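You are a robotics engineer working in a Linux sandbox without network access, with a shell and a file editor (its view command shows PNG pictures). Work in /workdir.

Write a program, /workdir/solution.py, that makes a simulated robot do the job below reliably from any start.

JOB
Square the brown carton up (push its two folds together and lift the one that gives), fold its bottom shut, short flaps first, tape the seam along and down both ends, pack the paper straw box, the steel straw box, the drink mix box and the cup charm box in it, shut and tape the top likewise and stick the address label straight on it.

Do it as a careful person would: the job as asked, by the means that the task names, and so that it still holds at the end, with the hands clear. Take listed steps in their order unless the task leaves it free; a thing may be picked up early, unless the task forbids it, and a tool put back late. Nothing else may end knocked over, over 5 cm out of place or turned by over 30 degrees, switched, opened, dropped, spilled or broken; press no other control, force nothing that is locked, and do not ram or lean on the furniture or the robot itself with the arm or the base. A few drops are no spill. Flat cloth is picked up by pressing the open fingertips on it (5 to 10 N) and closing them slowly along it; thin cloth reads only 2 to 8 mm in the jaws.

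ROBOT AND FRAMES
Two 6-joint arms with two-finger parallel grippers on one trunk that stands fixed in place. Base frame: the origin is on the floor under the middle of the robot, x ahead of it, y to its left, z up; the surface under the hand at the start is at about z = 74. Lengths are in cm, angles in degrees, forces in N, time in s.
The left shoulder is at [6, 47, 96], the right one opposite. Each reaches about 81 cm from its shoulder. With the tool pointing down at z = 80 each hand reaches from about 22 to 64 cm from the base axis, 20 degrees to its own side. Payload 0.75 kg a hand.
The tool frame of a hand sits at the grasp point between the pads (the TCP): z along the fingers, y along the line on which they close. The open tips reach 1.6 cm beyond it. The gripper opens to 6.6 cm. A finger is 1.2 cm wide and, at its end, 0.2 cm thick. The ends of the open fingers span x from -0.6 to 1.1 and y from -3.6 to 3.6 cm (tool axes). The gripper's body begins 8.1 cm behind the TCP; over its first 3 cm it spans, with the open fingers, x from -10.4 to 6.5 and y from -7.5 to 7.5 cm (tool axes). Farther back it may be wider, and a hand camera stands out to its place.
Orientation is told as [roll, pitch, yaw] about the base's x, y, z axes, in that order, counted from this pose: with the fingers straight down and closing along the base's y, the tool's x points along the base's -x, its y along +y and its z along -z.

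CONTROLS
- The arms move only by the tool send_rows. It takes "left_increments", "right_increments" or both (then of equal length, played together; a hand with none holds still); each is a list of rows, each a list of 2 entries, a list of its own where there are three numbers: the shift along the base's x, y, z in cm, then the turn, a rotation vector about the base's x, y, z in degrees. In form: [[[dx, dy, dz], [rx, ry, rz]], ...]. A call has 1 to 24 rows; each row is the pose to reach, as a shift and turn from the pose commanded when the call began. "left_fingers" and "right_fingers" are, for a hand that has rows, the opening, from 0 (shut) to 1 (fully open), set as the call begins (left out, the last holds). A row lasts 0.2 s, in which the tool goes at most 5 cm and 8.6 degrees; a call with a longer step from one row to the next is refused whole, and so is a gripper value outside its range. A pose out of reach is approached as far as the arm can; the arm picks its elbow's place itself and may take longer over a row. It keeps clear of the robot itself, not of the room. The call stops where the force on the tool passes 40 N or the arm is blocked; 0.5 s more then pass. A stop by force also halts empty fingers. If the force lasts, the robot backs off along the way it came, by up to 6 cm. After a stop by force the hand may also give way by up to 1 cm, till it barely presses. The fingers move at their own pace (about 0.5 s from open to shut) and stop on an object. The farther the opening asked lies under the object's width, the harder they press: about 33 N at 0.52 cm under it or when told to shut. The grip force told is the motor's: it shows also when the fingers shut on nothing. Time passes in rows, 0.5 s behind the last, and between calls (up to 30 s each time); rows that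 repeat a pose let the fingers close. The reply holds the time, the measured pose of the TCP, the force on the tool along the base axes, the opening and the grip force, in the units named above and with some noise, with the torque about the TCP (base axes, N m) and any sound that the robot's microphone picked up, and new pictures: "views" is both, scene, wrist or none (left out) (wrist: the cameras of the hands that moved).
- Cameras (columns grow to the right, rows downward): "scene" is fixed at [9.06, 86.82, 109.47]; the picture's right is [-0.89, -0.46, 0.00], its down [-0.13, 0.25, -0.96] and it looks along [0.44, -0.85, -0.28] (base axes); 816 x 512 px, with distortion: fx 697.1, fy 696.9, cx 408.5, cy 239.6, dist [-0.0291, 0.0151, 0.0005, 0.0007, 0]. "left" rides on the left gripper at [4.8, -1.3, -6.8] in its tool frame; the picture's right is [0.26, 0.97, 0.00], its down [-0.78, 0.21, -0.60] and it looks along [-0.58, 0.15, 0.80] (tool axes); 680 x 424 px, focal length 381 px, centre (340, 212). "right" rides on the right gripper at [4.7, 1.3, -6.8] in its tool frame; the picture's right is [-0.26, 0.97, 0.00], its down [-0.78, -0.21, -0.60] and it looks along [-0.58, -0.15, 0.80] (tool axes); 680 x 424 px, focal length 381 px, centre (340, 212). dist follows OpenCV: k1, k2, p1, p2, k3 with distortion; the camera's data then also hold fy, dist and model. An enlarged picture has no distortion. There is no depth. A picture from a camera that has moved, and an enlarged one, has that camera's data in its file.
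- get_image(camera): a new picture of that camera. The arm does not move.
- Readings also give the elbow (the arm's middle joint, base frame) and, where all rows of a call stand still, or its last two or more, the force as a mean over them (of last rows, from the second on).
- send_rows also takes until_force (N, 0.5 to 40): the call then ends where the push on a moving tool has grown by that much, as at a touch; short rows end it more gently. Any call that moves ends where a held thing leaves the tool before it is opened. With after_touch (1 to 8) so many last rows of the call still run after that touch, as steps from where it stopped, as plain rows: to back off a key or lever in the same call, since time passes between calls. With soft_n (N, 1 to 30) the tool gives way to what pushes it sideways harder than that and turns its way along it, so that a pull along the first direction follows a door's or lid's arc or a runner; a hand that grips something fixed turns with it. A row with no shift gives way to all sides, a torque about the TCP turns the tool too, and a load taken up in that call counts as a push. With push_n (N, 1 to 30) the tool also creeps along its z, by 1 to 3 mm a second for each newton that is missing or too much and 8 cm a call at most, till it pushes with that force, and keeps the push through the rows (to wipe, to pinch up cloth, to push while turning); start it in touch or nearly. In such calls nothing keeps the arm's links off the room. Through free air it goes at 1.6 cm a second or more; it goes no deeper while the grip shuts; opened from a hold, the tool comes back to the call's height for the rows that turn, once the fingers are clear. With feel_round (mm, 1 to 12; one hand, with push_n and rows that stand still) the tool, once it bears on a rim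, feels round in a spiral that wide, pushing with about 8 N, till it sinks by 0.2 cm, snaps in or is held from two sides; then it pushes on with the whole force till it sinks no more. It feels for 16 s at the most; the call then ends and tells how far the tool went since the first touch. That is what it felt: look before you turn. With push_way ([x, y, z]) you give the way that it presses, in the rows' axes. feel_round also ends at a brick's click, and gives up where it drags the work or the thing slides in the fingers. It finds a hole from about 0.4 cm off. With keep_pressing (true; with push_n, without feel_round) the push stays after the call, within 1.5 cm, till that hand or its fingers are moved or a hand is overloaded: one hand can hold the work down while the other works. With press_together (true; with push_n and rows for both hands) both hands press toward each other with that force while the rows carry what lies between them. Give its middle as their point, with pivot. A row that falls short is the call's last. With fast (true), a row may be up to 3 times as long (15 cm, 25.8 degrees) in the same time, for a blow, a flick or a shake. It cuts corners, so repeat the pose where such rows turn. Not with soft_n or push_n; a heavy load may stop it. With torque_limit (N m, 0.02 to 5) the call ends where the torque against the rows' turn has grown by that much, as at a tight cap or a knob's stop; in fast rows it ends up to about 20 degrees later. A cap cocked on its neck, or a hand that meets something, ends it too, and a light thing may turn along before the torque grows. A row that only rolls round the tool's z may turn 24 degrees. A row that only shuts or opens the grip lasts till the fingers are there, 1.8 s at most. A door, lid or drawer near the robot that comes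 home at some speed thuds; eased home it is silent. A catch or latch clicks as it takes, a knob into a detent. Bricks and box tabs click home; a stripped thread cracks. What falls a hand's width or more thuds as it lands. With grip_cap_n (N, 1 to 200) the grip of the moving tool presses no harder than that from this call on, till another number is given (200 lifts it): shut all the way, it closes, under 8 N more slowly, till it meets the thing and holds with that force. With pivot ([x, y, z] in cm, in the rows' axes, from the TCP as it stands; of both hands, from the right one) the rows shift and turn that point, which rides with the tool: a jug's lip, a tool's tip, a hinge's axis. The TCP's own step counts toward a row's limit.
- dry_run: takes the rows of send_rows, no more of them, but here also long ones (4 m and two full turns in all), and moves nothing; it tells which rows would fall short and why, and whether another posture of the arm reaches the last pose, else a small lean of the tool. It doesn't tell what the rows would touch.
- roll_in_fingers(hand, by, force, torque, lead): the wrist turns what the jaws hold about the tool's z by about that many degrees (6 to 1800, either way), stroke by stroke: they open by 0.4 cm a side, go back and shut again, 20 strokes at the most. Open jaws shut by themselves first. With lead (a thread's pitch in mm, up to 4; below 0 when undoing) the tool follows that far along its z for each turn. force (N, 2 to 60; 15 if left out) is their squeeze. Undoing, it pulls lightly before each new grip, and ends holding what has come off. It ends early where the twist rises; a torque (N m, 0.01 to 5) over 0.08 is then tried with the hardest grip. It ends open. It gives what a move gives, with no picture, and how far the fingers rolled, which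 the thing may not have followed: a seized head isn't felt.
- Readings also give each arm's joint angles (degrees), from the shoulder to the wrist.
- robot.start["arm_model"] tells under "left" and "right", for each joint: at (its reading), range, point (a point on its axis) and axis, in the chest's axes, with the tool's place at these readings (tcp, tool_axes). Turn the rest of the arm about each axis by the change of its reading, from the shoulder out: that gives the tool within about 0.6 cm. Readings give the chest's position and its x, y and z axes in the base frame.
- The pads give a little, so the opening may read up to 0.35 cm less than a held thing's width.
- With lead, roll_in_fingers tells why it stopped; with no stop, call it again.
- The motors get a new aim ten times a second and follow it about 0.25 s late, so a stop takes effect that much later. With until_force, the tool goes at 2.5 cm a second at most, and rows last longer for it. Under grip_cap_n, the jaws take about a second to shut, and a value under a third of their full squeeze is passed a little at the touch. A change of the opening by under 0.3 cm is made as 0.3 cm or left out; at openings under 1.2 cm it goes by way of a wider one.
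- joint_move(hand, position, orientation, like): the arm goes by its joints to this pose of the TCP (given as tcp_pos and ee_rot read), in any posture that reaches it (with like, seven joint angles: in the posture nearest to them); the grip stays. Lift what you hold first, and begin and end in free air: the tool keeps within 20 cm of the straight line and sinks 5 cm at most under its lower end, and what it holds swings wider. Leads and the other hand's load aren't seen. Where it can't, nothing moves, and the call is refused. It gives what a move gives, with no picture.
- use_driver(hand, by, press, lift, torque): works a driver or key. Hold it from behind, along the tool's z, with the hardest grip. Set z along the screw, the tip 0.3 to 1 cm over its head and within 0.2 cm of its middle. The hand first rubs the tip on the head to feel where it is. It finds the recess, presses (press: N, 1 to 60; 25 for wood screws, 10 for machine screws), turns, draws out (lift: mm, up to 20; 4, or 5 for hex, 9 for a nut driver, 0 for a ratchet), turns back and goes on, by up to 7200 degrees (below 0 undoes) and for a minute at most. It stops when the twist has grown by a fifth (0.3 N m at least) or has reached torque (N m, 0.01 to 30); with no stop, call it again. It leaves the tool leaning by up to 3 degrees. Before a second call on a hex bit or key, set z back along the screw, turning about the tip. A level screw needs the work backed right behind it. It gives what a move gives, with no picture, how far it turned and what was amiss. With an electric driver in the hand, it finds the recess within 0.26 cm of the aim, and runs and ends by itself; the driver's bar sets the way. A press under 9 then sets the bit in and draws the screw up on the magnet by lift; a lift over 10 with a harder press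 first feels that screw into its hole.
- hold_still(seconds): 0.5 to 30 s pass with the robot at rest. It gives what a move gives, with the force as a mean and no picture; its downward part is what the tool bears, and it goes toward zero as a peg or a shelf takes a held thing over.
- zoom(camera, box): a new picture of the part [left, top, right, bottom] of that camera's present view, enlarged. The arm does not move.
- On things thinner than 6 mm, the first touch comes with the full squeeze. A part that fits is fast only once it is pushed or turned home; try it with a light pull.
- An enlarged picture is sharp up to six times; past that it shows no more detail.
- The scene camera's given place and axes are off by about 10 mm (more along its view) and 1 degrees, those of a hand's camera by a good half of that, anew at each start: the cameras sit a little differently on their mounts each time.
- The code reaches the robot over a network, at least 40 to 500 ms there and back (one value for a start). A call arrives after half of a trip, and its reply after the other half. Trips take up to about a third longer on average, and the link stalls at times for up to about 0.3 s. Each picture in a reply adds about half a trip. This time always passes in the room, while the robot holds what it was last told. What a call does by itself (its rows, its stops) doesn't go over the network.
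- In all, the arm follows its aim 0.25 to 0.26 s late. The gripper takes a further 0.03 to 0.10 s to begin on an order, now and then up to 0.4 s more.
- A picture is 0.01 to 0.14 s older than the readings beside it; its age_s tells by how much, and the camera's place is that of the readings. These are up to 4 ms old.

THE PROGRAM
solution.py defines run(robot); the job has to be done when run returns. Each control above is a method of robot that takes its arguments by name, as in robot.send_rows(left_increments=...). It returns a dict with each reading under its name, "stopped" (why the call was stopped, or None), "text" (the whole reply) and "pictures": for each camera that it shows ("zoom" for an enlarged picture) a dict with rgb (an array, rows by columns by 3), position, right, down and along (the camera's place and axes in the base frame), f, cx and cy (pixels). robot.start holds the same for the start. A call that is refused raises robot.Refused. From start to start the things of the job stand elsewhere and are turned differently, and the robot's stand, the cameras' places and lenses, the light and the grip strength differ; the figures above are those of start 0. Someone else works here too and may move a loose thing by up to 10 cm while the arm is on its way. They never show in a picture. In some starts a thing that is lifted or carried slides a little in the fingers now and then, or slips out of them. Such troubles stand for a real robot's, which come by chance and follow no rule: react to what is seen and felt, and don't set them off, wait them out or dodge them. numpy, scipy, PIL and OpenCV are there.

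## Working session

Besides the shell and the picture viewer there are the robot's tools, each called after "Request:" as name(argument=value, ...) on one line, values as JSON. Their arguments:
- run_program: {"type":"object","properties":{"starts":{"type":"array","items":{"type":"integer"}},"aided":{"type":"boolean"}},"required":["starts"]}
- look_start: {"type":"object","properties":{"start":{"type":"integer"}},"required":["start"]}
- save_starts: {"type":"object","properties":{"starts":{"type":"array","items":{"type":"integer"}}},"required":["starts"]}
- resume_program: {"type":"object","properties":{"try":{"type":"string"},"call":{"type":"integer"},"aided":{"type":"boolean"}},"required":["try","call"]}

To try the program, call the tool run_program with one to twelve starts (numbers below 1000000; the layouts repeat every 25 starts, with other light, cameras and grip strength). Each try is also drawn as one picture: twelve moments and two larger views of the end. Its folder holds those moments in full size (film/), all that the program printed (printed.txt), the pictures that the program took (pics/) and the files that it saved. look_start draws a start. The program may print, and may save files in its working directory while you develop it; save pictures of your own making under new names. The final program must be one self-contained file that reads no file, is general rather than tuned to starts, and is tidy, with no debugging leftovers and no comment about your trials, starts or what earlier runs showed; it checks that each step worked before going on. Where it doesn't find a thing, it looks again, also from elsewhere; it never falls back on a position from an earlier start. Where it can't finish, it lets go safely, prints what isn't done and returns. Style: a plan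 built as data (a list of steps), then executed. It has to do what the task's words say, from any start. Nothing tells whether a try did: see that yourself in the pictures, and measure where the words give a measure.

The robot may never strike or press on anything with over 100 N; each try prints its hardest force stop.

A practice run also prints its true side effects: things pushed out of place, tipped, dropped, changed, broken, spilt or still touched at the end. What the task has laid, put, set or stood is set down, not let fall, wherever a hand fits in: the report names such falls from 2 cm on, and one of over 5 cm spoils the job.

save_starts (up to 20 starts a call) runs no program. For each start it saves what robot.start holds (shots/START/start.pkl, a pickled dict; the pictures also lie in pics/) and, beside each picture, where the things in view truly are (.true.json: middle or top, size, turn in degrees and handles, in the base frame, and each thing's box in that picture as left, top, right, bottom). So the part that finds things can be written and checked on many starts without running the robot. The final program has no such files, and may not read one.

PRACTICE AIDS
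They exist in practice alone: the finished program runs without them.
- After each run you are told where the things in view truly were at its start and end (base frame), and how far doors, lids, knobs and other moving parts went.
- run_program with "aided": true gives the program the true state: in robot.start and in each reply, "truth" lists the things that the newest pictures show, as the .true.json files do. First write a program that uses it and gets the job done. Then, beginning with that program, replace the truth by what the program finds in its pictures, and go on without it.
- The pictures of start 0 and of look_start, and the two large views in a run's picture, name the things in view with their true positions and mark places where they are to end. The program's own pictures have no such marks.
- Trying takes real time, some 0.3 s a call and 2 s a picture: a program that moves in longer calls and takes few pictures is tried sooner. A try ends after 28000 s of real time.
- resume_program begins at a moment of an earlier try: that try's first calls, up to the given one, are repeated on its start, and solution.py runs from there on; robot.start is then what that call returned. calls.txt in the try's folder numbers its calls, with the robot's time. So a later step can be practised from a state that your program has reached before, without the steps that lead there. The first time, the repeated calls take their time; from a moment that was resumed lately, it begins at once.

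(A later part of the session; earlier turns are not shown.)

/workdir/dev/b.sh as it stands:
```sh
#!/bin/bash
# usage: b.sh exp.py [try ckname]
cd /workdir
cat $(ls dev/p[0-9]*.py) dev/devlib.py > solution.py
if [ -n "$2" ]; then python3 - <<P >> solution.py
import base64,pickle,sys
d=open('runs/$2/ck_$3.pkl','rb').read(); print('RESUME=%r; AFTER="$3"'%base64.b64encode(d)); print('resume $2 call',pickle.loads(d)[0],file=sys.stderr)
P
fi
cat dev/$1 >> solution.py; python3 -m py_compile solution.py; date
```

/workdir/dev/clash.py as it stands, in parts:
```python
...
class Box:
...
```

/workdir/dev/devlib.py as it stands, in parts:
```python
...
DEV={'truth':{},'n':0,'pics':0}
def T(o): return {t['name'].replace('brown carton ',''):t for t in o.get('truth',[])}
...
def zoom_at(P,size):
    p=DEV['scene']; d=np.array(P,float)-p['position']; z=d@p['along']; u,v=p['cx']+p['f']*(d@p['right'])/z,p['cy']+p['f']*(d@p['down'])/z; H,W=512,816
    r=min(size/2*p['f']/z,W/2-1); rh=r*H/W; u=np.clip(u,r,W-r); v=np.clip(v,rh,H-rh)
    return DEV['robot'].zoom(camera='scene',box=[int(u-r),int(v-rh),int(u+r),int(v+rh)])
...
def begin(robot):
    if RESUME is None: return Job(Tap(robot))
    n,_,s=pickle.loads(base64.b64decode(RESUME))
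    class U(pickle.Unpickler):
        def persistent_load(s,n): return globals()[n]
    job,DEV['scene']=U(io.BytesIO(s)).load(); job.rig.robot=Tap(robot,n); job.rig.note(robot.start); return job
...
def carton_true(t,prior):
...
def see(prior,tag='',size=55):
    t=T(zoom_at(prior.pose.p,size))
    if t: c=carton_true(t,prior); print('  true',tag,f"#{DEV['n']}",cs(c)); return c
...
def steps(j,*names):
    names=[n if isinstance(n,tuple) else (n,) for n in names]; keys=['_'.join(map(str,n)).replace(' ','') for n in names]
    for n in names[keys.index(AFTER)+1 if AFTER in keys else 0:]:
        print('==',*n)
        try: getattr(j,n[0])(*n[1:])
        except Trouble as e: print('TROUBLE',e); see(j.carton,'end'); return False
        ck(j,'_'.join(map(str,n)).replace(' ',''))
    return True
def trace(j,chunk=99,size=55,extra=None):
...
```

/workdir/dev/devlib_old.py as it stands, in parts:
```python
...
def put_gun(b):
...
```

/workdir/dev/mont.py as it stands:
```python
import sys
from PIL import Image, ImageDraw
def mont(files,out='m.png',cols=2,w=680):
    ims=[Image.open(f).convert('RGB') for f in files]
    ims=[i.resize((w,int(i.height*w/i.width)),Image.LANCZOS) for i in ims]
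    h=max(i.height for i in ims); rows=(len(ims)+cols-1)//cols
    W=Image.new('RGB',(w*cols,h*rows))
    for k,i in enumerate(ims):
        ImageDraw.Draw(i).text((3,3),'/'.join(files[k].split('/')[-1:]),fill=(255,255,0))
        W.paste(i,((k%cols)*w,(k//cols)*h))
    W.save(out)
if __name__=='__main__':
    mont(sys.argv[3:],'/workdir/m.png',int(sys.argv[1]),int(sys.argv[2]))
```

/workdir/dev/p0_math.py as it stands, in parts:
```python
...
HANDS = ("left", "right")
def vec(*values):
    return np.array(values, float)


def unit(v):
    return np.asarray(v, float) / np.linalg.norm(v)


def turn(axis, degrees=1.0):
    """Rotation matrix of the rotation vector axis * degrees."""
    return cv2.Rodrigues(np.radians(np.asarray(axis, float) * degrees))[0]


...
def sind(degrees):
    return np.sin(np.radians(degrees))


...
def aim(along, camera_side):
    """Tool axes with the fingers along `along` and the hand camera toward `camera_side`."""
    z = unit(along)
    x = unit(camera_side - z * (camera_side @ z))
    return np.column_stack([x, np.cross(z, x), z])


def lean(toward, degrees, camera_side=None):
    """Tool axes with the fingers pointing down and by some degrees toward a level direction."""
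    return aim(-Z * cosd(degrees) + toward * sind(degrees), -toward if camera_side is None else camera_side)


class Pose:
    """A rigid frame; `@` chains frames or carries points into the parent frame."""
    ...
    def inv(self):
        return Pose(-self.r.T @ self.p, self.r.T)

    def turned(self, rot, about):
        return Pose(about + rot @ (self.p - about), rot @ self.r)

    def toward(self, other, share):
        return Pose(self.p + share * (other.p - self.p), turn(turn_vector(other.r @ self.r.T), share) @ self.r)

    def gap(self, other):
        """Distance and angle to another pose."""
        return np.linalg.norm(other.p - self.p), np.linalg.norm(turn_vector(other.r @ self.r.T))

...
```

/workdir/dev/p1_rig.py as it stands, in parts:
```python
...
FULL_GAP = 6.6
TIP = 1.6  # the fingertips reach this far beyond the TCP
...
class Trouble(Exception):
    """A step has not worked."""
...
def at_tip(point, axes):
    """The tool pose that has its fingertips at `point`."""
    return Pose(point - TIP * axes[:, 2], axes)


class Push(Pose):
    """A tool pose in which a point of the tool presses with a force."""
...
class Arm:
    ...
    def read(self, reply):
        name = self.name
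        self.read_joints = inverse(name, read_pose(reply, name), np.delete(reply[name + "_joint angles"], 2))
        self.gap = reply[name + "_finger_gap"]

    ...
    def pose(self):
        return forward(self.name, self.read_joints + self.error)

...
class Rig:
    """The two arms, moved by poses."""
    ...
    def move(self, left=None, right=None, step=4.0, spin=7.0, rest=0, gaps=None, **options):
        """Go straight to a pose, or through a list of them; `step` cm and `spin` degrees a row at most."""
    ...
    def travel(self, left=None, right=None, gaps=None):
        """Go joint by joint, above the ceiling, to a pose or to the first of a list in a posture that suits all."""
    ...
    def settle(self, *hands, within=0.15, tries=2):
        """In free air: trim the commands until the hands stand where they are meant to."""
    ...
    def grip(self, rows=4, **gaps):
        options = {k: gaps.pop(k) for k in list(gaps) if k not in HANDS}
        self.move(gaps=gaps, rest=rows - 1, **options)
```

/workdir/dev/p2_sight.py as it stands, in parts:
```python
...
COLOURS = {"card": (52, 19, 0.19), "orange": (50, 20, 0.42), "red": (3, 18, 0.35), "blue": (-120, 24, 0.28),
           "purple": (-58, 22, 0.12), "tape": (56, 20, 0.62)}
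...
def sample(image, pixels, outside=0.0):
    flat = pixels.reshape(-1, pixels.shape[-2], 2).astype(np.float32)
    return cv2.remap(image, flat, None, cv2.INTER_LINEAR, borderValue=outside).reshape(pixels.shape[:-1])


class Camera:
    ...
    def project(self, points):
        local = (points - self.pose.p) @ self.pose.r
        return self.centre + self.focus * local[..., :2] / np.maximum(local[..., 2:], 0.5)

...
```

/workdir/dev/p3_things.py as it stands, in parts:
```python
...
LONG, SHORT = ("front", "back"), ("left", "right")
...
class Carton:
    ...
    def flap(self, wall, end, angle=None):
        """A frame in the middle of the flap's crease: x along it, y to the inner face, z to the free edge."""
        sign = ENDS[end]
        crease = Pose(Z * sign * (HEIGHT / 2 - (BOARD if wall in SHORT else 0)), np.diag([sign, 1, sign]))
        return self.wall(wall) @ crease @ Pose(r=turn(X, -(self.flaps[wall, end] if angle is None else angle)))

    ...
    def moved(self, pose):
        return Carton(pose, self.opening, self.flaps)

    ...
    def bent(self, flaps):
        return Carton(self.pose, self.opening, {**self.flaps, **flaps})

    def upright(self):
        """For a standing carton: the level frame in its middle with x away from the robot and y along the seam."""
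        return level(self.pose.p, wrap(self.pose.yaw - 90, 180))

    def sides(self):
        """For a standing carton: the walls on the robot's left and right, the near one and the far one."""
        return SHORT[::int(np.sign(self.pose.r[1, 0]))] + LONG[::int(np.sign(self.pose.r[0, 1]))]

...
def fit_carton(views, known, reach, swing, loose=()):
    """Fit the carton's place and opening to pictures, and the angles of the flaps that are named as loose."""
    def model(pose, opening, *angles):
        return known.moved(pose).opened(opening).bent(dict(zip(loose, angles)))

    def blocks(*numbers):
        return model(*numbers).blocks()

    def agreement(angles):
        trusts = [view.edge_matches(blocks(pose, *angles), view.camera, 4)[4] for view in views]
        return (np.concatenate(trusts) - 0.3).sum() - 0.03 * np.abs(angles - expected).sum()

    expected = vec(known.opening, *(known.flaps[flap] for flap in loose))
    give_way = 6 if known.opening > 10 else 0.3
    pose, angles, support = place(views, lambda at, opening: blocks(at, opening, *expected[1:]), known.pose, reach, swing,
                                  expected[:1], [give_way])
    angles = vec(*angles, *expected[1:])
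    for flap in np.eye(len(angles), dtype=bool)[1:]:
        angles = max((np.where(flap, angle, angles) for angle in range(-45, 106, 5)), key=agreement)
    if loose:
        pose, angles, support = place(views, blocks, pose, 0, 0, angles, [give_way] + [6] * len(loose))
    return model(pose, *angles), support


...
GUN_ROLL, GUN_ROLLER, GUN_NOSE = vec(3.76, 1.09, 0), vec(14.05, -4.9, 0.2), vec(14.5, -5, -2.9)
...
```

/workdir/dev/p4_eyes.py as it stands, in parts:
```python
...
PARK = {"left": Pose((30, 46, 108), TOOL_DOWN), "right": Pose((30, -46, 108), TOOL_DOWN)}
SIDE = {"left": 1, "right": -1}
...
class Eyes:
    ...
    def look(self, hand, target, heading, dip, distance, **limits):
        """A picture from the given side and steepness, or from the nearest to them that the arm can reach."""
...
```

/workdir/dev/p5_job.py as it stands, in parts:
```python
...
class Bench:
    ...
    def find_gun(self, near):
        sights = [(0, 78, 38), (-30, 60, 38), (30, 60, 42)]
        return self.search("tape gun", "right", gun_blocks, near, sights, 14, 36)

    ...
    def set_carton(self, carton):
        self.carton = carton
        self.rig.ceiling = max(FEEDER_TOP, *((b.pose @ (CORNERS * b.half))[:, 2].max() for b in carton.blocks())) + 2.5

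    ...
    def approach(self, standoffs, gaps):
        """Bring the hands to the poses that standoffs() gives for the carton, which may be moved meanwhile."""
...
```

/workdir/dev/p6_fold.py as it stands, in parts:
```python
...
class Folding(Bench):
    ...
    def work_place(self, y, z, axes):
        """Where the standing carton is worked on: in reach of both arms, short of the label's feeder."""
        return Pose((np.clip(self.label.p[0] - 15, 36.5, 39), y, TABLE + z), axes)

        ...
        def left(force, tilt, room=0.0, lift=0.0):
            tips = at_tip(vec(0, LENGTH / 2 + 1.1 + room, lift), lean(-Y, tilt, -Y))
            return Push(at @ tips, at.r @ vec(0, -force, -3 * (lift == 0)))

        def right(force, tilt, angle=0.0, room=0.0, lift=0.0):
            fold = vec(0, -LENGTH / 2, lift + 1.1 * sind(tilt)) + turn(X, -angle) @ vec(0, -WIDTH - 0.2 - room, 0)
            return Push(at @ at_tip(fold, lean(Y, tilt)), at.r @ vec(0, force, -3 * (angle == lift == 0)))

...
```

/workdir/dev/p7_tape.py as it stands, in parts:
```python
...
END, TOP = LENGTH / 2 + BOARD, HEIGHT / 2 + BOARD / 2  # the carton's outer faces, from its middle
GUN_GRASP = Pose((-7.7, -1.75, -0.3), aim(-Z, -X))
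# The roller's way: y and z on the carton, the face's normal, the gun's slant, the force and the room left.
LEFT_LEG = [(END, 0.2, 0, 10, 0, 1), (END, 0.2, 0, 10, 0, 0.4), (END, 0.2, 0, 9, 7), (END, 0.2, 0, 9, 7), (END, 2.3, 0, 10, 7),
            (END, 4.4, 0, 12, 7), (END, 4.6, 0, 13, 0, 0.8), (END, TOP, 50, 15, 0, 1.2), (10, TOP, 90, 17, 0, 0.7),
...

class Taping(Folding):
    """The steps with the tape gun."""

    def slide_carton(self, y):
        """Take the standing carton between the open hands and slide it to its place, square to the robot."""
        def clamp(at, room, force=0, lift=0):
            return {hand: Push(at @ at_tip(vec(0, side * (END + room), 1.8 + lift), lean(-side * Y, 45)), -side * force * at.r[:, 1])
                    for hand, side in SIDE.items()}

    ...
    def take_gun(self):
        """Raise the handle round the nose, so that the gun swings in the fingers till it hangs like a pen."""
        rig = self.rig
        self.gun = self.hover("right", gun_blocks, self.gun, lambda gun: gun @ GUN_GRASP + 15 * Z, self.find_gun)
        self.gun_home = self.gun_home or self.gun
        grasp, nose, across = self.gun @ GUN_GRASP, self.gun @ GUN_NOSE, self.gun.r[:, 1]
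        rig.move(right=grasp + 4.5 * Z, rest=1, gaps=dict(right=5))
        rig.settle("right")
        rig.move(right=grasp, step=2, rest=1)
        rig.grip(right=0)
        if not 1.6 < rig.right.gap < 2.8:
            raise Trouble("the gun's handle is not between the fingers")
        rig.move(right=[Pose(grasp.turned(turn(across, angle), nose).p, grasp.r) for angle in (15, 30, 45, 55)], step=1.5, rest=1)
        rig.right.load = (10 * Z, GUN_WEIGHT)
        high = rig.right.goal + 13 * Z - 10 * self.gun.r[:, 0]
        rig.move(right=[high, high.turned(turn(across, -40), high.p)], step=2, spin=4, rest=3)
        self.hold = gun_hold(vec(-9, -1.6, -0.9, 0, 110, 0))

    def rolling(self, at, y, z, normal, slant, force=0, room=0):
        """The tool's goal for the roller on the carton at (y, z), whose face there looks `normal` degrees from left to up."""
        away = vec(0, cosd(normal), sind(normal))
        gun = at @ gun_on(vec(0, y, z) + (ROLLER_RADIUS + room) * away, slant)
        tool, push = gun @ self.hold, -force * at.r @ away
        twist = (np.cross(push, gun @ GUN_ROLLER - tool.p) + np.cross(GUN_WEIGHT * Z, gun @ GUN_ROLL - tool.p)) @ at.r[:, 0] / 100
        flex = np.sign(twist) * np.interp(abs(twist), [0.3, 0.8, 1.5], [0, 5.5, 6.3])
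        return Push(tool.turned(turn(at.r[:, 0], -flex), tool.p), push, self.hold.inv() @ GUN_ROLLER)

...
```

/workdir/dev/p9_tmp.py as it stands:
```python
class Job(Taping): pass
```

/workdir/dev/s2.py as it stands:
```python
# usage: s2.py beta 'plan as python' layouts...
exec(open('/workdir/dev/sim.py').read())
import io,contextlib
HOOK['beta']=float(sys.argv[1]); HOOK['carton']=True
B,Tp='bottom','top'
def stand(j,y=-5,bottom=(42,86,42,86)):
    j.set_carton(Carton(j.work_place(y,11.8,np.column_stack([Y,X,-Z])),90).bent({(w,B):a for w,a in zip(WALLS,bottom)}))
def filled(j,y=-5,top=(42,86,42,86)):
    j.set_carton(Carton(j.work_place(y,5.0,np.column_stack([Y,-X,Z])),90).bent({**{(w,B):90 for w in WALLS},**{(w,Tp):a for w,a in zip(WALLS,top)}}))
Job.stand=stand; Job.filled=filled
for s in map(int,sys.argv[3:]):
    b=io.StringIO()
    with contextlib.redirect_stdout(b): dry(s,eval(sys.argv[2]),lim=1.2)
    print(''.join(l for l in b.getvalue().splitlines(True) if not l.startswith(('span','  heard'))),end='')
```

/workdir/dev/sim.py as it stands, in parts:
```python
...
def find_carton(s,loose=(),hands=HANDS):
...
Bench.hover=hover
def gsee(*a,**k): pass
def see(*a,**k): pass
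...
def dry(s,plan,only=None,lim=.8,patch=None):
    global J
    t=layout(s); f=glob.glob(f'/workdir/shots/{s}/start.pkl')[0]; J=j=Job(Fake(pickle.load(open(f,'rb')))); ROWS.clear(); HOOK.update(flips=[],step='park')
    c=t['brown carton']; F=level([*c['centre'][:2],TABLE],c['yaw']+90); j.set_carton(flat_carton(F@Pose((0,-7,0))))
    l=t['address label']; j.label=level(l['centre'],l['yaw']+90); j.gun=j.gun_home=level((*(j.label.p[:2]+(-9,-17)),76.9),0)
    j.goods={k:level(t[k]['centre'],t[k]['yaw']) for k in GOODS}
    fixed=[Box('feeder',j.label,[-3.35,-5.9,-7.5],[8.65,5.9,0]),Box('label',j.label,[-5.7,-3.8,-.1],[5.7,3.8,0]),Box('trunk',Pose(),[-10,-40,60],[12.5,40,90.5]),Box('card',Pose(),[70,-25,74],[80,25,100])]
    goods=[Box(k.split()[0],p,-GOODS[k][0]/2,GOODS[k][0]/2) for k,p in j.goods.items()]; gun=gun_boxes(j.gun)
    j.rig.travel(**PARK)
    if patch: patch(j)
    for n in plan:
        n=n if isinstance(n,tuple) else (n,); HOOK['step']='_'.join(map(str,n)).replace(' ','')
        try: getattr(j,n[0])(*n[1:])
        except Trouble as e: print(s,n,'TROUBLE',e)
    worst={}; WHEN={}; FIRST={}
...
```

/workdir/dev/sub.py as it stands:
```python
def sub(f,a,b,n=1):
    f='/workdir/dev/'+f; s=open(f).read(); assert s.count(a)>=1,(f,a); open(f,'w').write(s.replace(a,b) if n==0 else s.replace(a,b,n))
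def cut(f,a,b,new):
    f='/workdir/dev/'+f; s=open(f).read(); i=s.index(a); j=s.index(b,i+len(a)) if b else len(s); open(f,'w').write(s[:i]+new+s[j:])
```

```bash
cd /workdir; cat > /tmp/e.py <<'E'
exec(open('/workdir/dev/sub.py').read())
sub('p7_tape.py','''GUN_GRASP = Pose((-7.7, -1.75, -0.3), aim(-Z, -X))
''','''GUN_GRASP = Pose((-7.7, -1.75, -0.3), aim(-Z, -X))
PAD = vec(0.55, 0, 0.8)  # the point of the tool about which a held thing swings
''')
sub('p7_tape.py','''    def rolling(self''','''    def put_gun(self):
        """Stand the nose where it lay and lower the handle round it, so that the gun swings back in the fingers."""
        def tilted(angle):
            return home.turned(turn(home.r[:, 1], angle), home @ GUN_NOSE) + 0.5 * sind(angle) * Z

        def lowered(angle):
            axes = first.toward(home @ GUN_GRASP, 1 - angle / 72).r
            return Pose(tilted(angle) @ (self.hold @ PAD) - axes @ PAD, axes)

        rig, home = self.rig, self.gun_home
        first = tilted(72) @ self.hold
        rig.move(right=[first + max(12, rig.right.goal.p[2] - first.p[2]) * Z, first + 4 * Z], step=3, spin=5, rest=1)
        rig.settle("right")
        rig.move(right=first, step=1, rest=1)
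        gsee(self, 'nose')  # DEV
        rig.right.load = None
        rig.move(right=[lowered(angle) for angle in range(64, -1, -8)], step=1.2, spin=4, rest=2)
        gsee(self, 'laid')  # DEV
        self.hold = None
        rig.grip(right=5)
        rig.move(right=rig.right.goal + 14 * Z)
        self.gun = self.find_gun(home)
        if np.any(home.gap(self.gun) > vec(3.5, 20)):
            raise Trouble("the gun is not back in its place")

    def rolling(self''')
open('/workdir/dev/p7_tape.py','a').write('''
    def check_tape(self):
        """Look along the seam from both ends: it has to show the tape's colour all the way and down both walls."""
        self.find_carton()
        at = self.carton.upright()
        spots = [(y, TOP, Z) for y in range(-10, 11, 2)] + [(side * END, z, side * Y) for side in (-1, 1) for z in (4, 3, 2)]
        for heading, dip in [(90, 42), (65, 32), (110, 55)]:
            for hand in HANDS:
                view = self.eyes.look(hand, at @ (3 * Z), -SIDE[hand] * heading, dip, 37)
                spots = [spot for spot in spots if not shows_tape(view, at, *spot)]
                print('  bare', hand, [(round(y), round(z)) for y, z, _ in spots]); cv2.imwrite(f"t{DEV['n']}.png", view.rgb[:, :, ::-1])  # DEV
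            if not spots:
                return
        raise Trouble("the tape does not cover the seam and both ends")
''')
sub('p7_tape.py','''class Taping(''','''def shows_tape(view, at, y, z, normal):
    """Whether the seam is more strongly coloured at (y, z) on the carton than the card on both sides of it."""
    points = at @ vec(*[(x, y, z) for x in (-5, -1.1, 1.1, 5)])
    pixels = view.camera.project(points)[None]
    strength = sample(cv2.blur((view.chroma * np.exp(-1j * np.radians(COLOURS["tape"][0]))).real.astype(np.float32), (5, 5)), pixels)[0]
    facing = unit(view.camera.pose.p - points[1]) @ at.r @ normal > 0.25
    if facing: print(f'{strength[1:3].min():.2f}/{strength[[0, 3]].max():.2f}', end=' ')  # DEV
    return facing and strength[1:3].min() > max(0.3, 1.3 * strength[[0, 3]].max())


class Taping(''')
open('/workdir/dev/p8_pack.py','w').write('''

# ---------------------------------------------------------------- packing and labelling

class Packing(Taping):
    """The steps with the goods and the label."""

    def turn_over(self):
        """Lift the carton between the open hands, roll it round its length and set it on its taped bottom."""
        def clamp(at, roll, tilt, room=0.0, force=0):
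            rolled = at @ Pose(r=turn(Y, sense * roll))
            return {hand: Push(rolled @ at_tip(side * (END + room) * Y, lean(-side * Y, 90 - tilt, Z)), -side * force * at.r[:, 1])
                    for hand, side in SIDE.items()}

        def carry(legs, **pace):
            rig.move(**{hand: [clamp(*leg, force=11)[hand] for leg in legs] for hand in HANDS}, **pace)

        rig, sense = self.rig, ROLL_SENSE
        goal = self.work_place(min(2, min(pose.p[1] for pose in self.goods.values()) - 19), TOP, np.eye(3))
        high = goal + 16 * Z
        rolls = [(high, roll, np.interp(roll, [0, 60, 120, 180], [20, 8, -8, -20])) for roll in range(0, 181, 15)]
        self.approach(lambda: {hand: [clamp(self.carton.upright() + 14 * Z, 0, 32, 4)[hand]] + [clamp(*leg)[hand] for leg in rolls]
                               for hand in HANDS}, dict(left=FULL_GAP, right=FULL_GAP))
        at = self.carton.upright()
        rig.move(**clamp(at, 0, 32, 2), rest=1)
        rig.settle(*HANDS)
        rig.move(**clamp(at, 0, 32), step=1)
        carry([(at, 0, 32)], rest=2)
        carry([(at + 5 * Z, 0, 28), *rolls, (goal + 4 * Z, 180, -38)], step=2, spin=5)
        carry([(goal - 0.3 * Z, 180, -38)], step=0.8, rest=2)
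        rig.move(**clamp(goal, 180, -38), rest=1)
        rig.move(**clamp(goal, 180, -38, 3), step=1.5)
        rig.move(**clamp(goal + 16 * Z, 180, -38, 4))
        self.set_carton(self.carton.moved(goal @ Pose(r=turn(Y, 180)) @ at.inv() @ self.carton.pose))
        self.find_carton()

    def splay_flaps(self):
        """Bend the long top flaps outward, both at once, so that the hand fits between them."""
        def push(hand, angle):
            side = SIDE[hand] * self.carton.upright().r[:, 1]
            return at_tip(self.carton.flap(walls[hand], "top", angle) @ vec(0, 0.6, 5), lean(-side, 32))

        def both(angles, lift=0):
            return {hand: [push(hand, angle) + lift * Z for angle in angles] for hand in HANDS}

        rig, walls = self.rig, dict(zip(HANDS, self.carton.sides()[2:]))
        flaps = [(wall, "top") for wall in LONG]
        first = max(self.carton.flaps[flap] for flap in flaps) + 22
        self.approach(lambda: both([max(first, 0)], 10), dict(left=0, right=0))
        rig.move(**both([first]), rest=1)
        rig.settle(*HANDS)
        rig.move(**both(np.linspace(first, -112, 16)), step=1.5, rest=15)
        rig.move(**both(range(-105, -20, 10)), step=2)
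        rig.move(**both([-25], 8))
        self.set_carton(self.carton.bent(dict.fromkeys(flaps, -50)))
        self.find_carton(flaps)
        if max(self.carton.flaps[flap] for flap in flaps) > -42:
            raise Trouble("a long flap has sprung back")
ROLL_SENSE = 1
''')
sub('p3_things.py','range(-45, 106, 5)','range(-80, 106, 5)')
open('/workdir/dev/p9_tmp.py','w').write('class Job(Packing): pass\n')
sub('sim.py','def gsee(','''Bench.find_gun=lambda s,p:p
def shows_tape(*a): return True
def gsee(''')
sub('p7_tape.py','''; cv2.imwrite(f"t{DEV['n']}.png", view.rgb[:, :, ::-1])''','''; view and cv2.imwrite(f"t{DEV['n']}.png", view.rgb[:, :, ::-1])''')
sub('s2.py',"Job.stand=stand;","""def taped(j): stand(j,-18,(90,90,90,90))
def opened(j,top=(0,0,0,0)): filled(j,min(2,min(p.p[1] for p in j.goods.values())-19),top)
def sense(j,s):
    global ROLL_SENSE; ROLL_SENSE=s
Job.taped=taped; Job.opened=opened; Job.sense=sense; Job.stand=stand;""")
sub('s2.py',"('span','  heard')","('span','  heard','  bare')")
sub('sim.py',"Box('card',","Box('wall',j.label*0 if 0 else Pose((0,j.label.p[1]-50,0)),[-20,-20,60],[90,0,160]),Box('card',")
E
python3 /tmp/e.py; time python3 dev/s2.py 113 "['taped','take_gun',('tape_seam','bottom'),'put_gun','check_tape',('sense',1),'turn_over','splay_flaps']" 6 12;  python3 dev/s2.py 113 "['taped',('sense',-1),'turn_over']" 6 12
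```

```text
6 rows 685 flips ['turn_over:l', 'turn_over:r', 'turn_over:l', 'turn_over:r'] 
    take_gun: r.finger/g.handle:0.0@17 r.tip/g.handle:0.0@17 
    put_gun: g.roll/table:-7.0@40 g.roller/table:-7.0@34 g.blade/table:-6.8@37 g.handle/table:-4.9@49 
    turn_over: r.palm/c.back.bottom:-2.5@85 r.palm/c.front.bottom:-2.5@85 r.palm/c.right.bottom:-2.4@88 r.wrist/c.right:-2.0@97 r.wrist/c.back.bottom:-1.8@97 r.wrist/c.front.bottom:-1.8@97 
    splay_flaps: l.rail/c.back.top:-1.1@34 r.rail/c.front.top:-1.1@34 l.finger/r.finger:-0.9@10 l.cam/c.back.top:0.7@19 r.cam/c.front.top:0.9@25 l.palm/c.back.top:1.2@34
12 rows 699 flips ['turn_over:l', 'turn_over:r', 'turn_over:l', 'turn_over:r'] 
    take_gun: r.finger/g.handle:0.0@21 r.tip/g.handle:0.0@21 
    put_gun: g.blade/table:-7.0@36 g.roll/table:-7.0@42 g.roller/table:-6.9@33 g.handle/table:-4.9@48 
    turn_over: r.palm/c.back.bottom:-2.2@83 r.palm/c.front.bottom:-2.2@83 r.palm/c.right:-2.2@83 r.palm/c.right.bottom:-2.0@83 r.d405/c.right:-1.3@41 r.rail/c.back.bottom:-1.1@80 
    splay_flaps: r.rail/c.front.top:-1.1@35 l.rail/c.back.top:-1.1@35 l.finger/r.finger:-0.9@11 r.cam/c.front.top:0.6@26 l.cam/c.back.top:0.7@17 r.palm/c.front.top:1.2@35
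6 rows 170 flips [] 
    turn_over: r.palm/c.right.bottom:-2.8@107 r.palm/c.back.bottom:-2.7@107 r.palm/c.front.bottom:-2.7@107 r.wrist/c.back.bottom:-2.1@116 r.wrist/c.front.bottom:-2.1@116 r.wrist/c.right:-2.0@116
12 rows 172 flips [] 
    turn_over: r.palm/c.back.bottom:-1.9@102 r.palm/c.front.bottom:-1.9@102 r.palm/c.right:-1.7@102 r.palm/c.right.bottom:-1.6@114 r.d405/c.right:-1.1@60 r.d405/c.back.bottom:-1.0@63
real	0m5.367s
user	0m5.422s
sys	0m0.076s
```

```bash
cd /workdir; cat > /tmp/e.py <<'E'
exec(open('/workdir/dev/sub.py').read())
sub('p8_pack.py','turn(Y, sense * roll)','turn(Y, -roll)')
sub('p8_pack.py','rig, sense = self.rig, ROLL_SENSE','rig = self.rig')
sub('p8_pack.py','ROLL_SENSE = 1\n','')
sub('p8_pack.py','lean(-side, 32))','lean(-side, 29))')
sub('p8_pack.py','''        def both(angles, lift=0):
            return {hand: [push(hand, angle) + lift * Z for angle in angles] for hand in HANDS}''','''        def both(angles, back=0):
            return {hand: [push(hand, angle) @ Pose(-back * Z) for angle in angles] for hand in HANDS}''')
sub('p8_pack.py','both([max(first, 0)], 10)','both([0], 12)')
sub('p8_pack.py','both([-25], 8)','both([-25], 10)')
E
python3 /tmp/e.py; python3 dev/s2.py 113 "['opened','splay_flaps']" 6 12; cat > dev/e35.py <<'E'
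def run(robot):
    j=begin(robot); DEV['quiet']=.55; rig=j.rig
    if not steps(j,('tape_seam','bottom'),'put_gun','check_tape'): return
    trace(j,12)
    if not steps(j,'turn_over','splay_flaps'): return
    trace(j,0)
    rig.travel(left=Pose((36,30,104),lean(Y,0,-Y)),right=PARK['right'],gaps=dict(left=4))
    for g in (4,0):
        rig.grip(left=g)
        v=j.eyes.look('right',rig.left.pose@(-5*Z),90,20,40); pickle.dump((v.rgb,v.camera.pose.p,v.camera.pose.r,rig.left.pose.p,rig.left.pose.r),open(f'hand{g}.pkl','wb'))
E
dev/b.sh e35.py 086_start6 tape_seam_bottom
```

```text
6 rows 107 flips [] 
    splay_flaps: l.rail/c.back.top:-0.9@47 r.rail/c.front.top:-0.9@47 r.reach:0.8@42 r.cam/c.front.top:1.1@38
12 rows 114 flips [] 
    splay_flaps: r.rail/c.front.top:-0.9@48 l.rail/c.back.top:-0.9@48 r.cam/c.front.top:1.0@69
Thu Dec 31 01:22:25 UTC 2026resume 086_start6 call 366
```

Request:
resume_program(try="086_start6", call=366, aided=true)

```text
start 6: the program ran to its end; ended at 756 s after 45 calls; force stops 1, the hardest at 40 N; side effects: parcel front bottom is still touched; picture: runs/087_start6/film.png
truly, at the start (base frame, cm): brown carton middle [46.4, 9.2, 74.2], turned -80.0 degrees; paper straw box middle [45.8, 50.0, 76.0], turned -7.0 degrees; brown carton inside top [42.3, 8.4, 81.3], turned -80.0 degrees; steel straw box middle [44.9, 42.8, 75.6], turned -7.0 degrees; drink mix box middle [49.2, 34.8, 76.2], turned -7.0 degrees; cup charm box middle [38.9, 36.1, 75.9], turned -7.0 degrees; address label middle [54.4, -22.0, 81.5], turned -90.0 degrees; red tape gun middle [44.9, -39.5, 76.9], turned 5.0 degrees; white goods tray middle [44.9, 42.7, 74.6], turned -97.0 degrees; brown carton left bottom flap middle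 [37.9, 11.2, 74.8], turned to 0.0 degrees (shut 90.0, open 0.0); brown carton left wall middle [45.8, 12.6, 74.8], turned to 2.0 degrees (shut 90.0, open 0.0); brown carton front bottom flap middle [38.2, 7.7, 74.2], turned to 0.0 degrees (shut 90.0, open 0.0); brown carton left top flap middle [53.7, 14.0, 74.8], turned to 0.0 degrees (shut 90.0, open 0.0); brown carton front top flap middle [54.7, 10.6, 74.2], turned to 0.0 degrees (shut 90.0, open 0.0)
truly, at the end (base frame, cm): brown carton middle [40.6, -6.6, 85.9], turned -82.0 degrees; paper straw box middle [45.8, 50.0, 76.0], turned -7.0 degrees; brown carton inside top [47.7, -5.5, 90.1], turned -82.0 degrees; steel straw box middle [44.9, 42.8, 75.6], turned -7.0 degrees; drink mix box middle [49.2, 34.8, 76.2], turned -7.0 degrees; cup charm box middle [38.9, 36.1, 75.9], turned -7.0 degrees; address label middle [54.4, -22.0, 81.5], turned -90.0 degrees; brown carton front bottom flap middle [44.1, -6.0, 90.7], turned to 90.3 degrees (shut 90.0, open 0.0); brown carton left wall middle [46.1, 5.1, 85.9], turned to 90.2 degrees (shut 90.0, open 0.0); brown carton back bottom flap middle [51.3, -4.9, 90.7], turned to 90.2 degrees (shut 90.0, open 0.0); brown carton left bottom flap middle [46.7, 1.6, 90.3], turned to 90.0 degrees (shut 90.0, open 0.0); brown carton left top flap middle [46.1, 5.1, 77.9], turned to 0.1 degrees (shut 90.0, open 0.0); brown carton front top flap middle [40.5, -6.6, 77.5], turned to -0.7 degrees (shut 90.0, open 0.0); brown carton back wall middle [54.8, -4.4, 85.9], turned to 89.8 degrees (shut 90.0, open 0.0); brown carton back top flap middle [54.4, -4.5, 77.5], turned to 6.7 degrees (shut 90.0, open 0.0); label feeder middle [57.0, -22.0, 77.7], turned -90.0 degrees
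truly, parts that move: brown carton left bottom flap turns from 90 (shut) to 0 (open) degrees: 0 at the start, 0 to 90 on the way, 90 at the end; brown carton left wall turns from 90 (shut) to 0 (open) degrees: 2 at the start, 2 to 90.2 on the way, 90.2 at the end; brown carton front bottom flap turns from 90 (shut) to 0 (open) degrees: 0 at the start, 0 to 90.3 on the way, 90.3 at the end; brown carton left top flap turns from 90 (shut) to 0 (open) degrees: 0 at the start, 0 to 0.1 on the way, 0.1 at the end; brown carton front top flap turns from 90 (shut) to 0 (open) degrees: 0 at the start, -5.2 to 2.3 on the way, -0.7 at the end; brown carton back bottom flap turns from 90 (shut) to 0 (open) degrees: 90.3 at the start, 90.2 to 90.3 on the way, 90.2 at the end; brown carton back wall turns from 90 (shut) to 0 (open) degrees: 89.8 at the start, 89.8 to 89.9 on the way, 89.8 at the end; brown carton back top flap turns from 90 (shut) to 0 (open) degrees: 0.3 at the start, 0 to 6.7 on the way, 6.7 at the end
== put_gun
  gun nose #371 hold=[-9.4 -1.5 -1. ] b=118.1 flex=1 roller true=[ 23.2 -25.8 -10.2] est=[ 25.7 -24.5  -9.2] steer=1.7 g=2.17 m=66 c=[-0.2  0.2] f=[90, 90, 2, 0]
  gun laid #374 hold=[-7.7 -1.5 -0.5] b=-4.3 flex=0 roller true=[ 20.7 -26.   -7.8] est=[ -8.6 -27.9 -31.1] steer=-0.4 g=2.17 m=48 c=[-0.2  0.2] f=[90, 90, 2, 0]
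== check_tape
carton #382 sup=0.64 p=[ 38.2 -17.8  85.8] yaw=92 ez=-1.00 o=89 b=90,90,95,90 ERR=[ 0.5  0.1 -0.1][ 0.  0. -0.] o-1 bb5
0.77/0.21 0.80/0.33 0.81/0.32 0.83/0.32 0.83/0.32 0.84/0.33 0.85/0.34 0.85/0.34 0.87/0.34 0.89/0.34 0.90/0.32 0.68/0.33 0.67/0.33 0.66/0.33   bare left [(-11, 4), (-11, 3), (-11, 2)]
0.62/0.29 0.61/0.28 0.59/0.30   bare right []
== turn_over
  true grip402 #391 p=[ 37.7 -17.9  85.9] yaw=92 ez=-1.00 o=90 b=90,90,90,90
  true turn_1459 #393 p=[ 37.7 -17.9  85.9] yaw=92 ez=-1.00 o=90 b=90,90,90,90
  true turn_1461 #396 p=[ 37.7 -18.2  85.9] yaw=92 ez=-1.00 o=90 b=90,90,90,90
  true carry1450 #398 p=[ 37.7 -18.2  85.9] yaw=92 ez=-1.00 o=90 b=90,90,90,90
  true carry1450 #400 p=[36.7 -6.8 85.9] yaw=87 ez=-1.00 o=90 b=90,90,90,90
  true carry1450 #402 p=[36.7 -6.7 85.9] yaw=87 ez=-1.00 o=90 b=90,90,90,90
  true carry1450 #404 p=[41.6 -5.8 85.7] yaw=90 ez=-1.00 o=90 b=90,90,90,90 t=-4,0,1,0
  true carry1450 #406 p=[46.8 -5.5 85.8] yaw=95 ez=-1.00 o=90 b=90,90,90,90 t=-5,0,1,0
  true carry1450 #408 p=[47.8 -5.5 85.9] yaw=98 ez=-1.00 o=90 b=90,90,90,90
   >> #409 stopped in row 8 (right hand): the force on the tool passed its limit at 40 N (the readings are from after the stop); the commanded pose is now the measured one
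  true carry1450 #410 p=[47.7 -5.5 85.9] yaw=98 ez=-1.00 o=90 b=90,90,90,90
TROUBLE a move was stopped: stopped in row 8 (right hand): the force on the tool passed its limit at 40 N (the readings are from after the stop); the commanded pose is now the measured one
  true end #411 p=[47.7 -5.5 85.9] yaw=98 ez=-1.00 o=90 b=90,90,90,90
```

```bash
cd /workdir; head -22 runs/087_start6/printed.txt | cut -c1-250
```

```text
== put_gun
  gun nose #371 hold=[-9.4 -1.5 -1. ] b=118.1 flex=1 roller true=[ 23.2 -25.8 -10.2] est=[ 25.7 -24.5  -9.2] steer=1.7 g=2.17 m=66 c=[-0.2  0.2] f=[90, 90, 2, 0]
  gun laid #374 hold=[-7.7 -1.5 -0.5] b=-4.3 flex=0 roller true=[ 20.7 -26.   -7.8] est=[ -8.6 -27.9 -31.1] steer=-0.4 g=2.17 m=48 c=[-0.2  0.2] f=[90, 90, 2, 0]
== check_tape
carton #382 sup=0.64 p=[ 38.2 -17.8  85.8] yaw=92 ez=-1.00 o=89 b=90,90,95,90 ERR=[ 0.5  0.1 -0.1][ 0.  0. -0.] o-1 bb5
0.77/0.21 0.80/0.33 0.81/0.32 0.83/0.32 0.83/0.32 0.84/0.33 0.85/0.34 0.85/0.34 0.87/0.34 0.89/0.34 0.90/0.32 0.68/0.33 0.67/0.33 0.66/0.33   bare left [(-11, 4), (-11, 3), (-11, 2)]
0.62/0.29 0.61/0.28 0.59/0.30   bare right []
== turn_over
  true grip402 #391 p=[ 37.7 -17.9  85.9] yaw=92 ez=-1.00 o=90 b=90,90,90,90
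  true turn_1459 #393 p=[ 37.7 -17.9  85.9] yaw=92 ez=-1.00 o=90 b=90,90,90,90
  true turn_1461 #396 p=[ 37.7 -18.2  85.9] yaw=92 ez=-1.00 o=90 b=90,90,90,90
  true carry1450 #398 p=[ 37.7 -18.2  85.9] yaw=92 ez=-1.00 o=90 b=90,90,90,90
  true carry1450 #400 p=[36.7 -6.8 85.9] yaw=87 ez=-1.00 o=90 b=90,90,90,90
  true carry1450 #402 p=[36.7 -6.7 85.9] yaw=87 ez=-1.00 o=90 b=90,90,90,90
  true carry1450 #404 p=[41.6 -5.8 85.7] yaw=90 ez=-1.00 o=90 b=90,90,90,90 t=-4,0,1,0
  true carry1450 #406 p=[46.8 -5.5 85.8] yaw=95 ez=-1.00 o=90 b=90,90,90,90 t=-5,0,1,0
  true carry1450 #408 p=[47.8 -5.5 85.9] yaw=98 ez=-1.00 o=90 b=90,90,90,90
   >> #409 stopped in row 8 (right hand): the force on the tool passed its limit at 40 N (the readings are from after the stop); the commanded pose is now the measured one
  true carry1450 #410 p=[47.7 -5.5 85.9] yaw=98 ez=-1.00 o=90 b=90,90,90,90
TROUBLE a move was stopped: stopped in row 8 (right hand): the force on the tool passed its limit at 40 N (the readings are from after the stop); the commanded pose is now the measured one
  true end #411 p=[47.7 -5.5 85.9] yaw=98 ez=-1.00 o=90 b=90,90,90,90
```

```bash
cd /workdir; cat > dev/e36.py <<'E'
def run(robot):
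    j=begin(robot); DEV['quiet']=.55; rig=j.rig; n=[0]
    def extra(tag):
        c=see(j.carton,tag); u=c.upright().inv(); o=DEV['last']; n[0]+=1; cv2.imwrite(f'z{n[0]:02d}.png',o['pictures']['zoom']['rgb'][:,:,::-1])
        r=rig.robot.hold_still(seconds=.5)
        print('     ',*[f"{h[0]} tip={(u@(rig.arms[h].pose@(TIP*Z))).round(1)} e={(rig.arms[h].pose@(TIP*Z)-rig.arms[h].goal@(TIP*Z)).round(1)} F={np.round(r[h+'_contact_force'])}" for h in HANDS])
        if n[0]>=7: raise Trouble('enough')
    trace(j,3,extra=extra)
    old=Rig.play
    def play(s,paths,gaps=None,**k):
        if not any(isinstance(g,Push) and np.abs(g.force).max()>0 for p in paths.values() for g in p): return Rig._play(s,paths,gaps,**k)
        return old(s,paths,gaps,**k)
    Rig.play=play
    steps(j,'check_tape','turn_over')
E
dev/b.sh e36.py 087_start6 check_tape
```

```text
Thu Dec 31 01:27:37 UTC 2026resume 087_start6 call 386
```

Request:
resume_program(try="087_start6", call=386, aided=true)

```text
start 6: the program ran to its end; ended at 754 s after 30 calls; force stops 0; side effects: none; picture: runs/088_start6/film.png
truly, at the start (base frame, cm): brown carton middle [46.4, 9.2, 74.2], turned -80.0 degrees; paper straw box middle [45.8, 50.0, 76.0], turned -7.0 degrees; brown carton inside top [42.3, 8.4, 81.3], turned -80.0 degrees; steel straw box middle [44.9, 42.8, 75.6], turned -7.0 degrees; drink mix box middle [49.2, 34.8, 76.2], turned -7.0 degrees; cup charm box middle [38.9, 36.1, 75.9], turned -7.0 degrees; address label middle [54.4, -22.0, 81.5], turned -90.0 degrees; red tape gun middle [44.9, -39.5, 76.9], turned 5.0 degrees; white goods tray middle [44.9, 42.7, 74.6], turned -97.0 degrees; brown carton left bottom flap middle [37.9, 11.2, 74.8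], turned to 0.0 degrees (shut 90.0, open 0.0); brown carton left wall middle [45.8, 12.6, 74.8], turned to 2.0 degrees (shut 90.0, open 0.0); brown carton front bottom flap middle [38.2, 7.7, 74.2], turned to 0.0 degrees (shut 90.0, open 0.0); brown carton left top flap middle [53.7, 14.0, 74.8], turned to 0.0 degrees (shut 90.0, open 0.0); brown carton front top flap middle [54.7, 10.6, 74.2], turned to 0.0 degrees (shut 90.0, open 0.0)
truly, at the end (base frame, cm): brown carton middle [29.8, -8.0, 85.9], turned -87.0 degrees; paper straw box middle [45.8, 50.0, 76.0], turned -7.0 degrees; brown carton inside top [37.0, -7.5, 90.1], turned -87.0 degrees; steel straw box middle [44.9, 42.8, 75.6], turned -7.0 degrees; drink mix box middle [49.2, 34.8, 76.2], turned -7.0 degrees; cup charm box middle [38.9, 36.1, 75.9], turned -7.0 degrees; address label middle [54.4, -22.0, 81.5], turned -90.0 degrees; brown carton back bottom flap middle [40.6, -7.2, 90.7], turned to 90.3 degrees (shut 90.0, open 0.0); brown carton front bottom flap middle [33.4, -7.7, 90.7], turned to 90.3 degrees (shut 90.0, open 0.0); brown carton left bottom flap middle [36.6, -0.4, 90.3], turned to 90.0 degrees (shut 90.0, open 0.0); brown carton back wall middle [44.2, -7.0, 85.9], turned to 89.8 degrees (shut 90.0, open 0.0); brown carton left wall middle [36.4, 3.2, 85.9], turned to 90.2 degrees (shut 90.0, open 0.0); brown carton back top flap middle [44.1, -7.0, 77.5], turned to 1.2 degrees (shut 90.0, open 0.0); brown carton front top flap middle [29.9, -7.9, 77.5], turned to 1.4 degrees (shut 90.0, open 0.0); brown carton left top flap middle [36.4, 3.2, 77.9], turned to 0.0 degrees (shut 90.0, open 0.0); label feeder middle [57.0, -22.0, 77.7], turned -90.0 degrees
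truly, parts that move: brown carton left bottom flap turns from 90 (shut) to 0 (open) degrees: 0 at the start, 0 to 90 on the way, 90 at the end; brown carton left wall turns from 90 (shut) to 0 (open) degrees: 2 at the start, 2 to 90.2 on the way, 90.2 at the end; brown carton front bottom flap turns from 90 (shut) to 0 (open) degrees: 0 at the start, 0 to 90.3 on the way, 90.3 at the end; brown carton left top flap turns from 90 (shut) to 0 (open) degrees: 0 at the start, 0 to 0 on the way, 0 at the end; brown carton front top flap turns from 90 (shut) to 0 (open) degrees: 0 at the start, 0 to 1.9 on the way, 1.4 at the end; brown carton back bottom flap turns from 90 (shut) to 0 (open) degrees: 90.3 at the start, 90.3 to 90.3 on the way, 90.3 at the end; brown carton back wall turns from 90 (shut) to 0 (open) degrees: 89.8 at the start, 89.8 to 89.9 on the way, 89.8 at the end; brown carton back top flap turns from 90 (shut) to 0 (open) degrees: 0 at the start, 0 to 1.2 on the way, 1.2 at the end
== turn_over
  true L351 #396 p=[ 37.7 -18.2  85.9] yaw=91 ez=-1.00 o=90 b=90,90,90,90
      l tip=[ 1.3 11.7 -0.1] e=[ 0.9  0.5 -0. ] F=[-3. 15.  4.] r tip=[  0.8 -11.   -0.1] e=[ 0.2 -0.5 -0. ] F=[  1. -10.  -2.]
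  true L351 #399 p=[ 37.7 -18.2  85.9] yaw=91 ez=-1.00 o=90 b=90,90,90,90
      l tip=[ 1.4 11.7 -0. ] e=[1.  0.5 0. ] F=[-3. 13.  4.] r tip=[  0.9 -11.   -0.1] e=[ 0.2 -0.5 -0. ] F=[  2. -11.  -2.]
  true L351 #402 p=[ 37.7 -18.3  87.2] yaw=91 ez=-1.00 o=90 b=90,90,90,90
      l tip=[ 1.2 11.8  3.5] e=[ 0.9  0.4 -0.1] F=[ 9. -2. -4.] r tip=[  0.9 -10.8   3.9] e=[ 0.3 -0.4  0.3] F=[ 1. -7. -6.]
  true L351 #405 p=[ 37.9 -13.   88.5] yaw=92 ez=-1.00 o=90 b=90,90,90,90
      l tip=[ 1.2 11.7  3.5] e=[0.7 0.3 0. ] F=[ 9. -2. -5.] r tip=[  0.9 -10.8   3.9] e=[ 0.4 -0.5  0.5] F=[ 0. -9. -6.]
  true L351 #408 p=[37.  -7.5 85.9] yaw=93 ez=-1.00 o=90 b=90,90,90,90
      l tip=[ 1.6 10.5  7.7] e=[-0.5 -0.8  0.5] F=[ 8. -8. -3.] r tip=[ 0.8 -9.7  7.6] e=[-0.5  0.8  0.4] F=[-7. -2.  2.]
  true L351 #411 p=[37.  -7.5 85.9] yaw=93 ez=-1.00 o=90 b=90,90,90,90
      l tip=[ 2.4 16.   8.9] e=[-0.3 -0.6  0.6] F=[ 8. -5. -3.] r tip=[ 1.3 -4.4  8.9] e=[-0.4  0.7  0.6] F=[-8. -5.  2.]
  true L351 #414 p=[37.  -7.5 85.9] yaw=93 ez=-1.00 o=90 b=90,90,90,90
      l tip=[ 2.8 19.6  9.6] e=[-0.4 -0.6  0.5] F=[ 7. -3. -3.] r tip=[ 1.7 -0.8  9.8] e=[-0.3  0.7  0.7] F=[ 6.  2. -1.]
TROUBLE enough
  true end #416 p=[37.  -7.5 85.9] yaw=93 ez=-1.00 o=90 b=90,90,90,90
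```

```bash
cd /workdir; python3 dev/mont.py 3 520 runs/088_start6/z0[2-7].png
```

```text
(no output)
```

View /workdir/m.png

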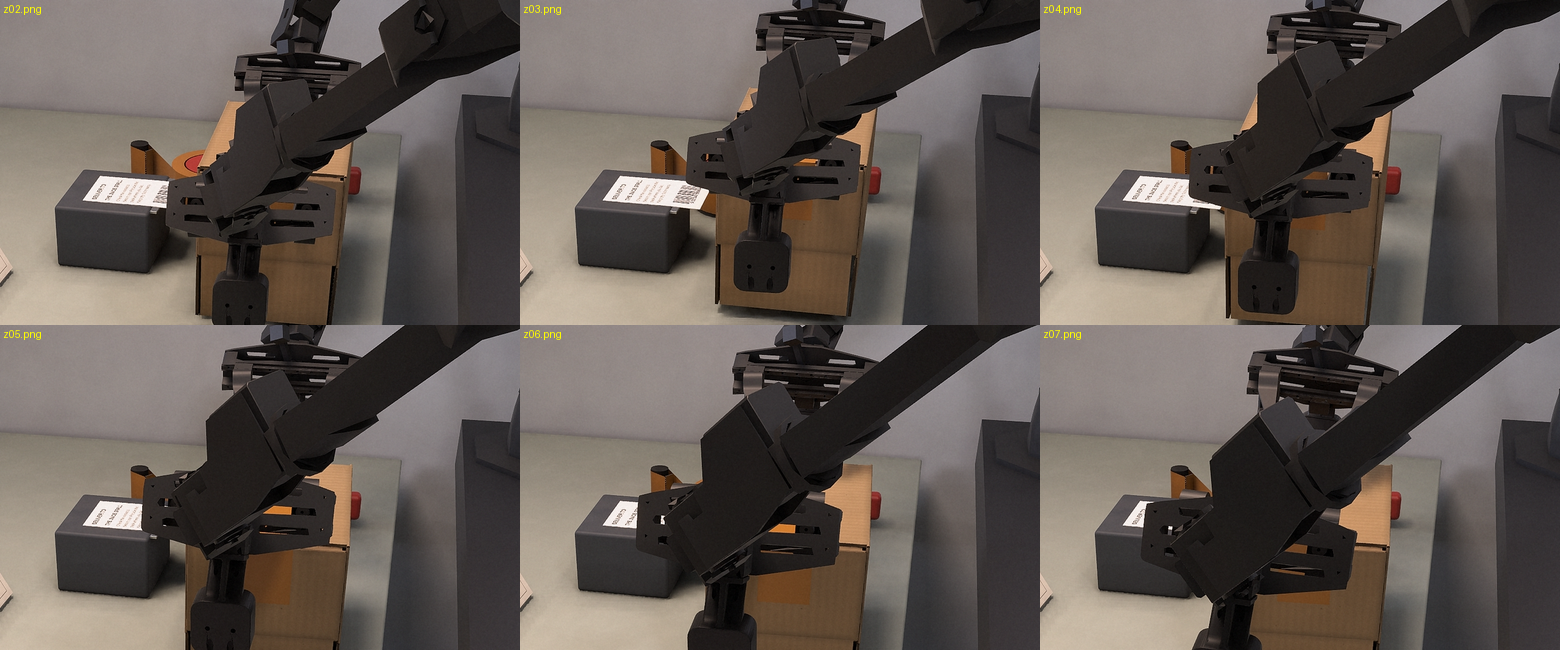

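```bash
cd /workdir; cat > dev/e37.py <<'E'
def run(robot):
    j=begin(robot); DEV['quiet']=.55; rig=j.rig; c=j.carton
    def clamp(at,tilt,room=0,force=0,cam=1):
        return {h: Push(at @ at_tip(s*(END+room)*Y, lean(-s*Y, 90-tilt, cam*Z)), -s*force*at.r[:,1]) for h,s in SIDE.items()}
    at=c.upright(); rig.travel(**clamp(at+14*Z,32,4),gaps=dict(left=6.6,right=6.6))
    for tilt,force,gap,step in[(32,11,6.6,.4),(32,22,6.6,2),(32,11,0,2),(32,11,3,2),(20,11,6.6,2),(50,11,6.6,2),(50,11,0,2)]:
        rig.move(**clamp(at,tilt,2.5),rest=2,gaps=dict(left=gap,right=gap)); rig.settle(*HANDS); rig.move(**clamp(at,tilt,0.3),step=1); rig.move(**clamp(at,tilt,0,force),rest=2)
        out=[]
        for dz in(2,4):
            rig.move(**clamp(at+dz*Z,tilt,0,force),step=step,rest=1); k=carton_true(T(zoom_at(at.p,55)),c); out.append(round(k.pose.p[2]-85.9,1))
        rig.robot.hold_still(seconds=3); k=carton_true(T(zoom_at(at.p,55)),c); out.append(round(k.pose.p[2]-85.9,1))
        print(tilt,force,gap,step,'lift',*out,[(rig.arms[h].pose@(TIP*Z)-rig.arms[h].goal@(TIP*Z)).round(1) for h in HANDS])
        rig.move(**clamp(at+(4-out[-1])*Z,tilt,0,force),step=1,rest=1); rig.move(**clamp(at+(4-out[-1])*Z,tilt,2.5),step=1,rest=1)
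        c=carton_true(T(zoom_at(at.p,55)),c); at=c.upright()+.4*X
E
dev/b.sh e37.py 087_start6 check_tape
```

```text
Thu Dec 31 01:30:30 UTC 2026resume 087_start6 call 386
```

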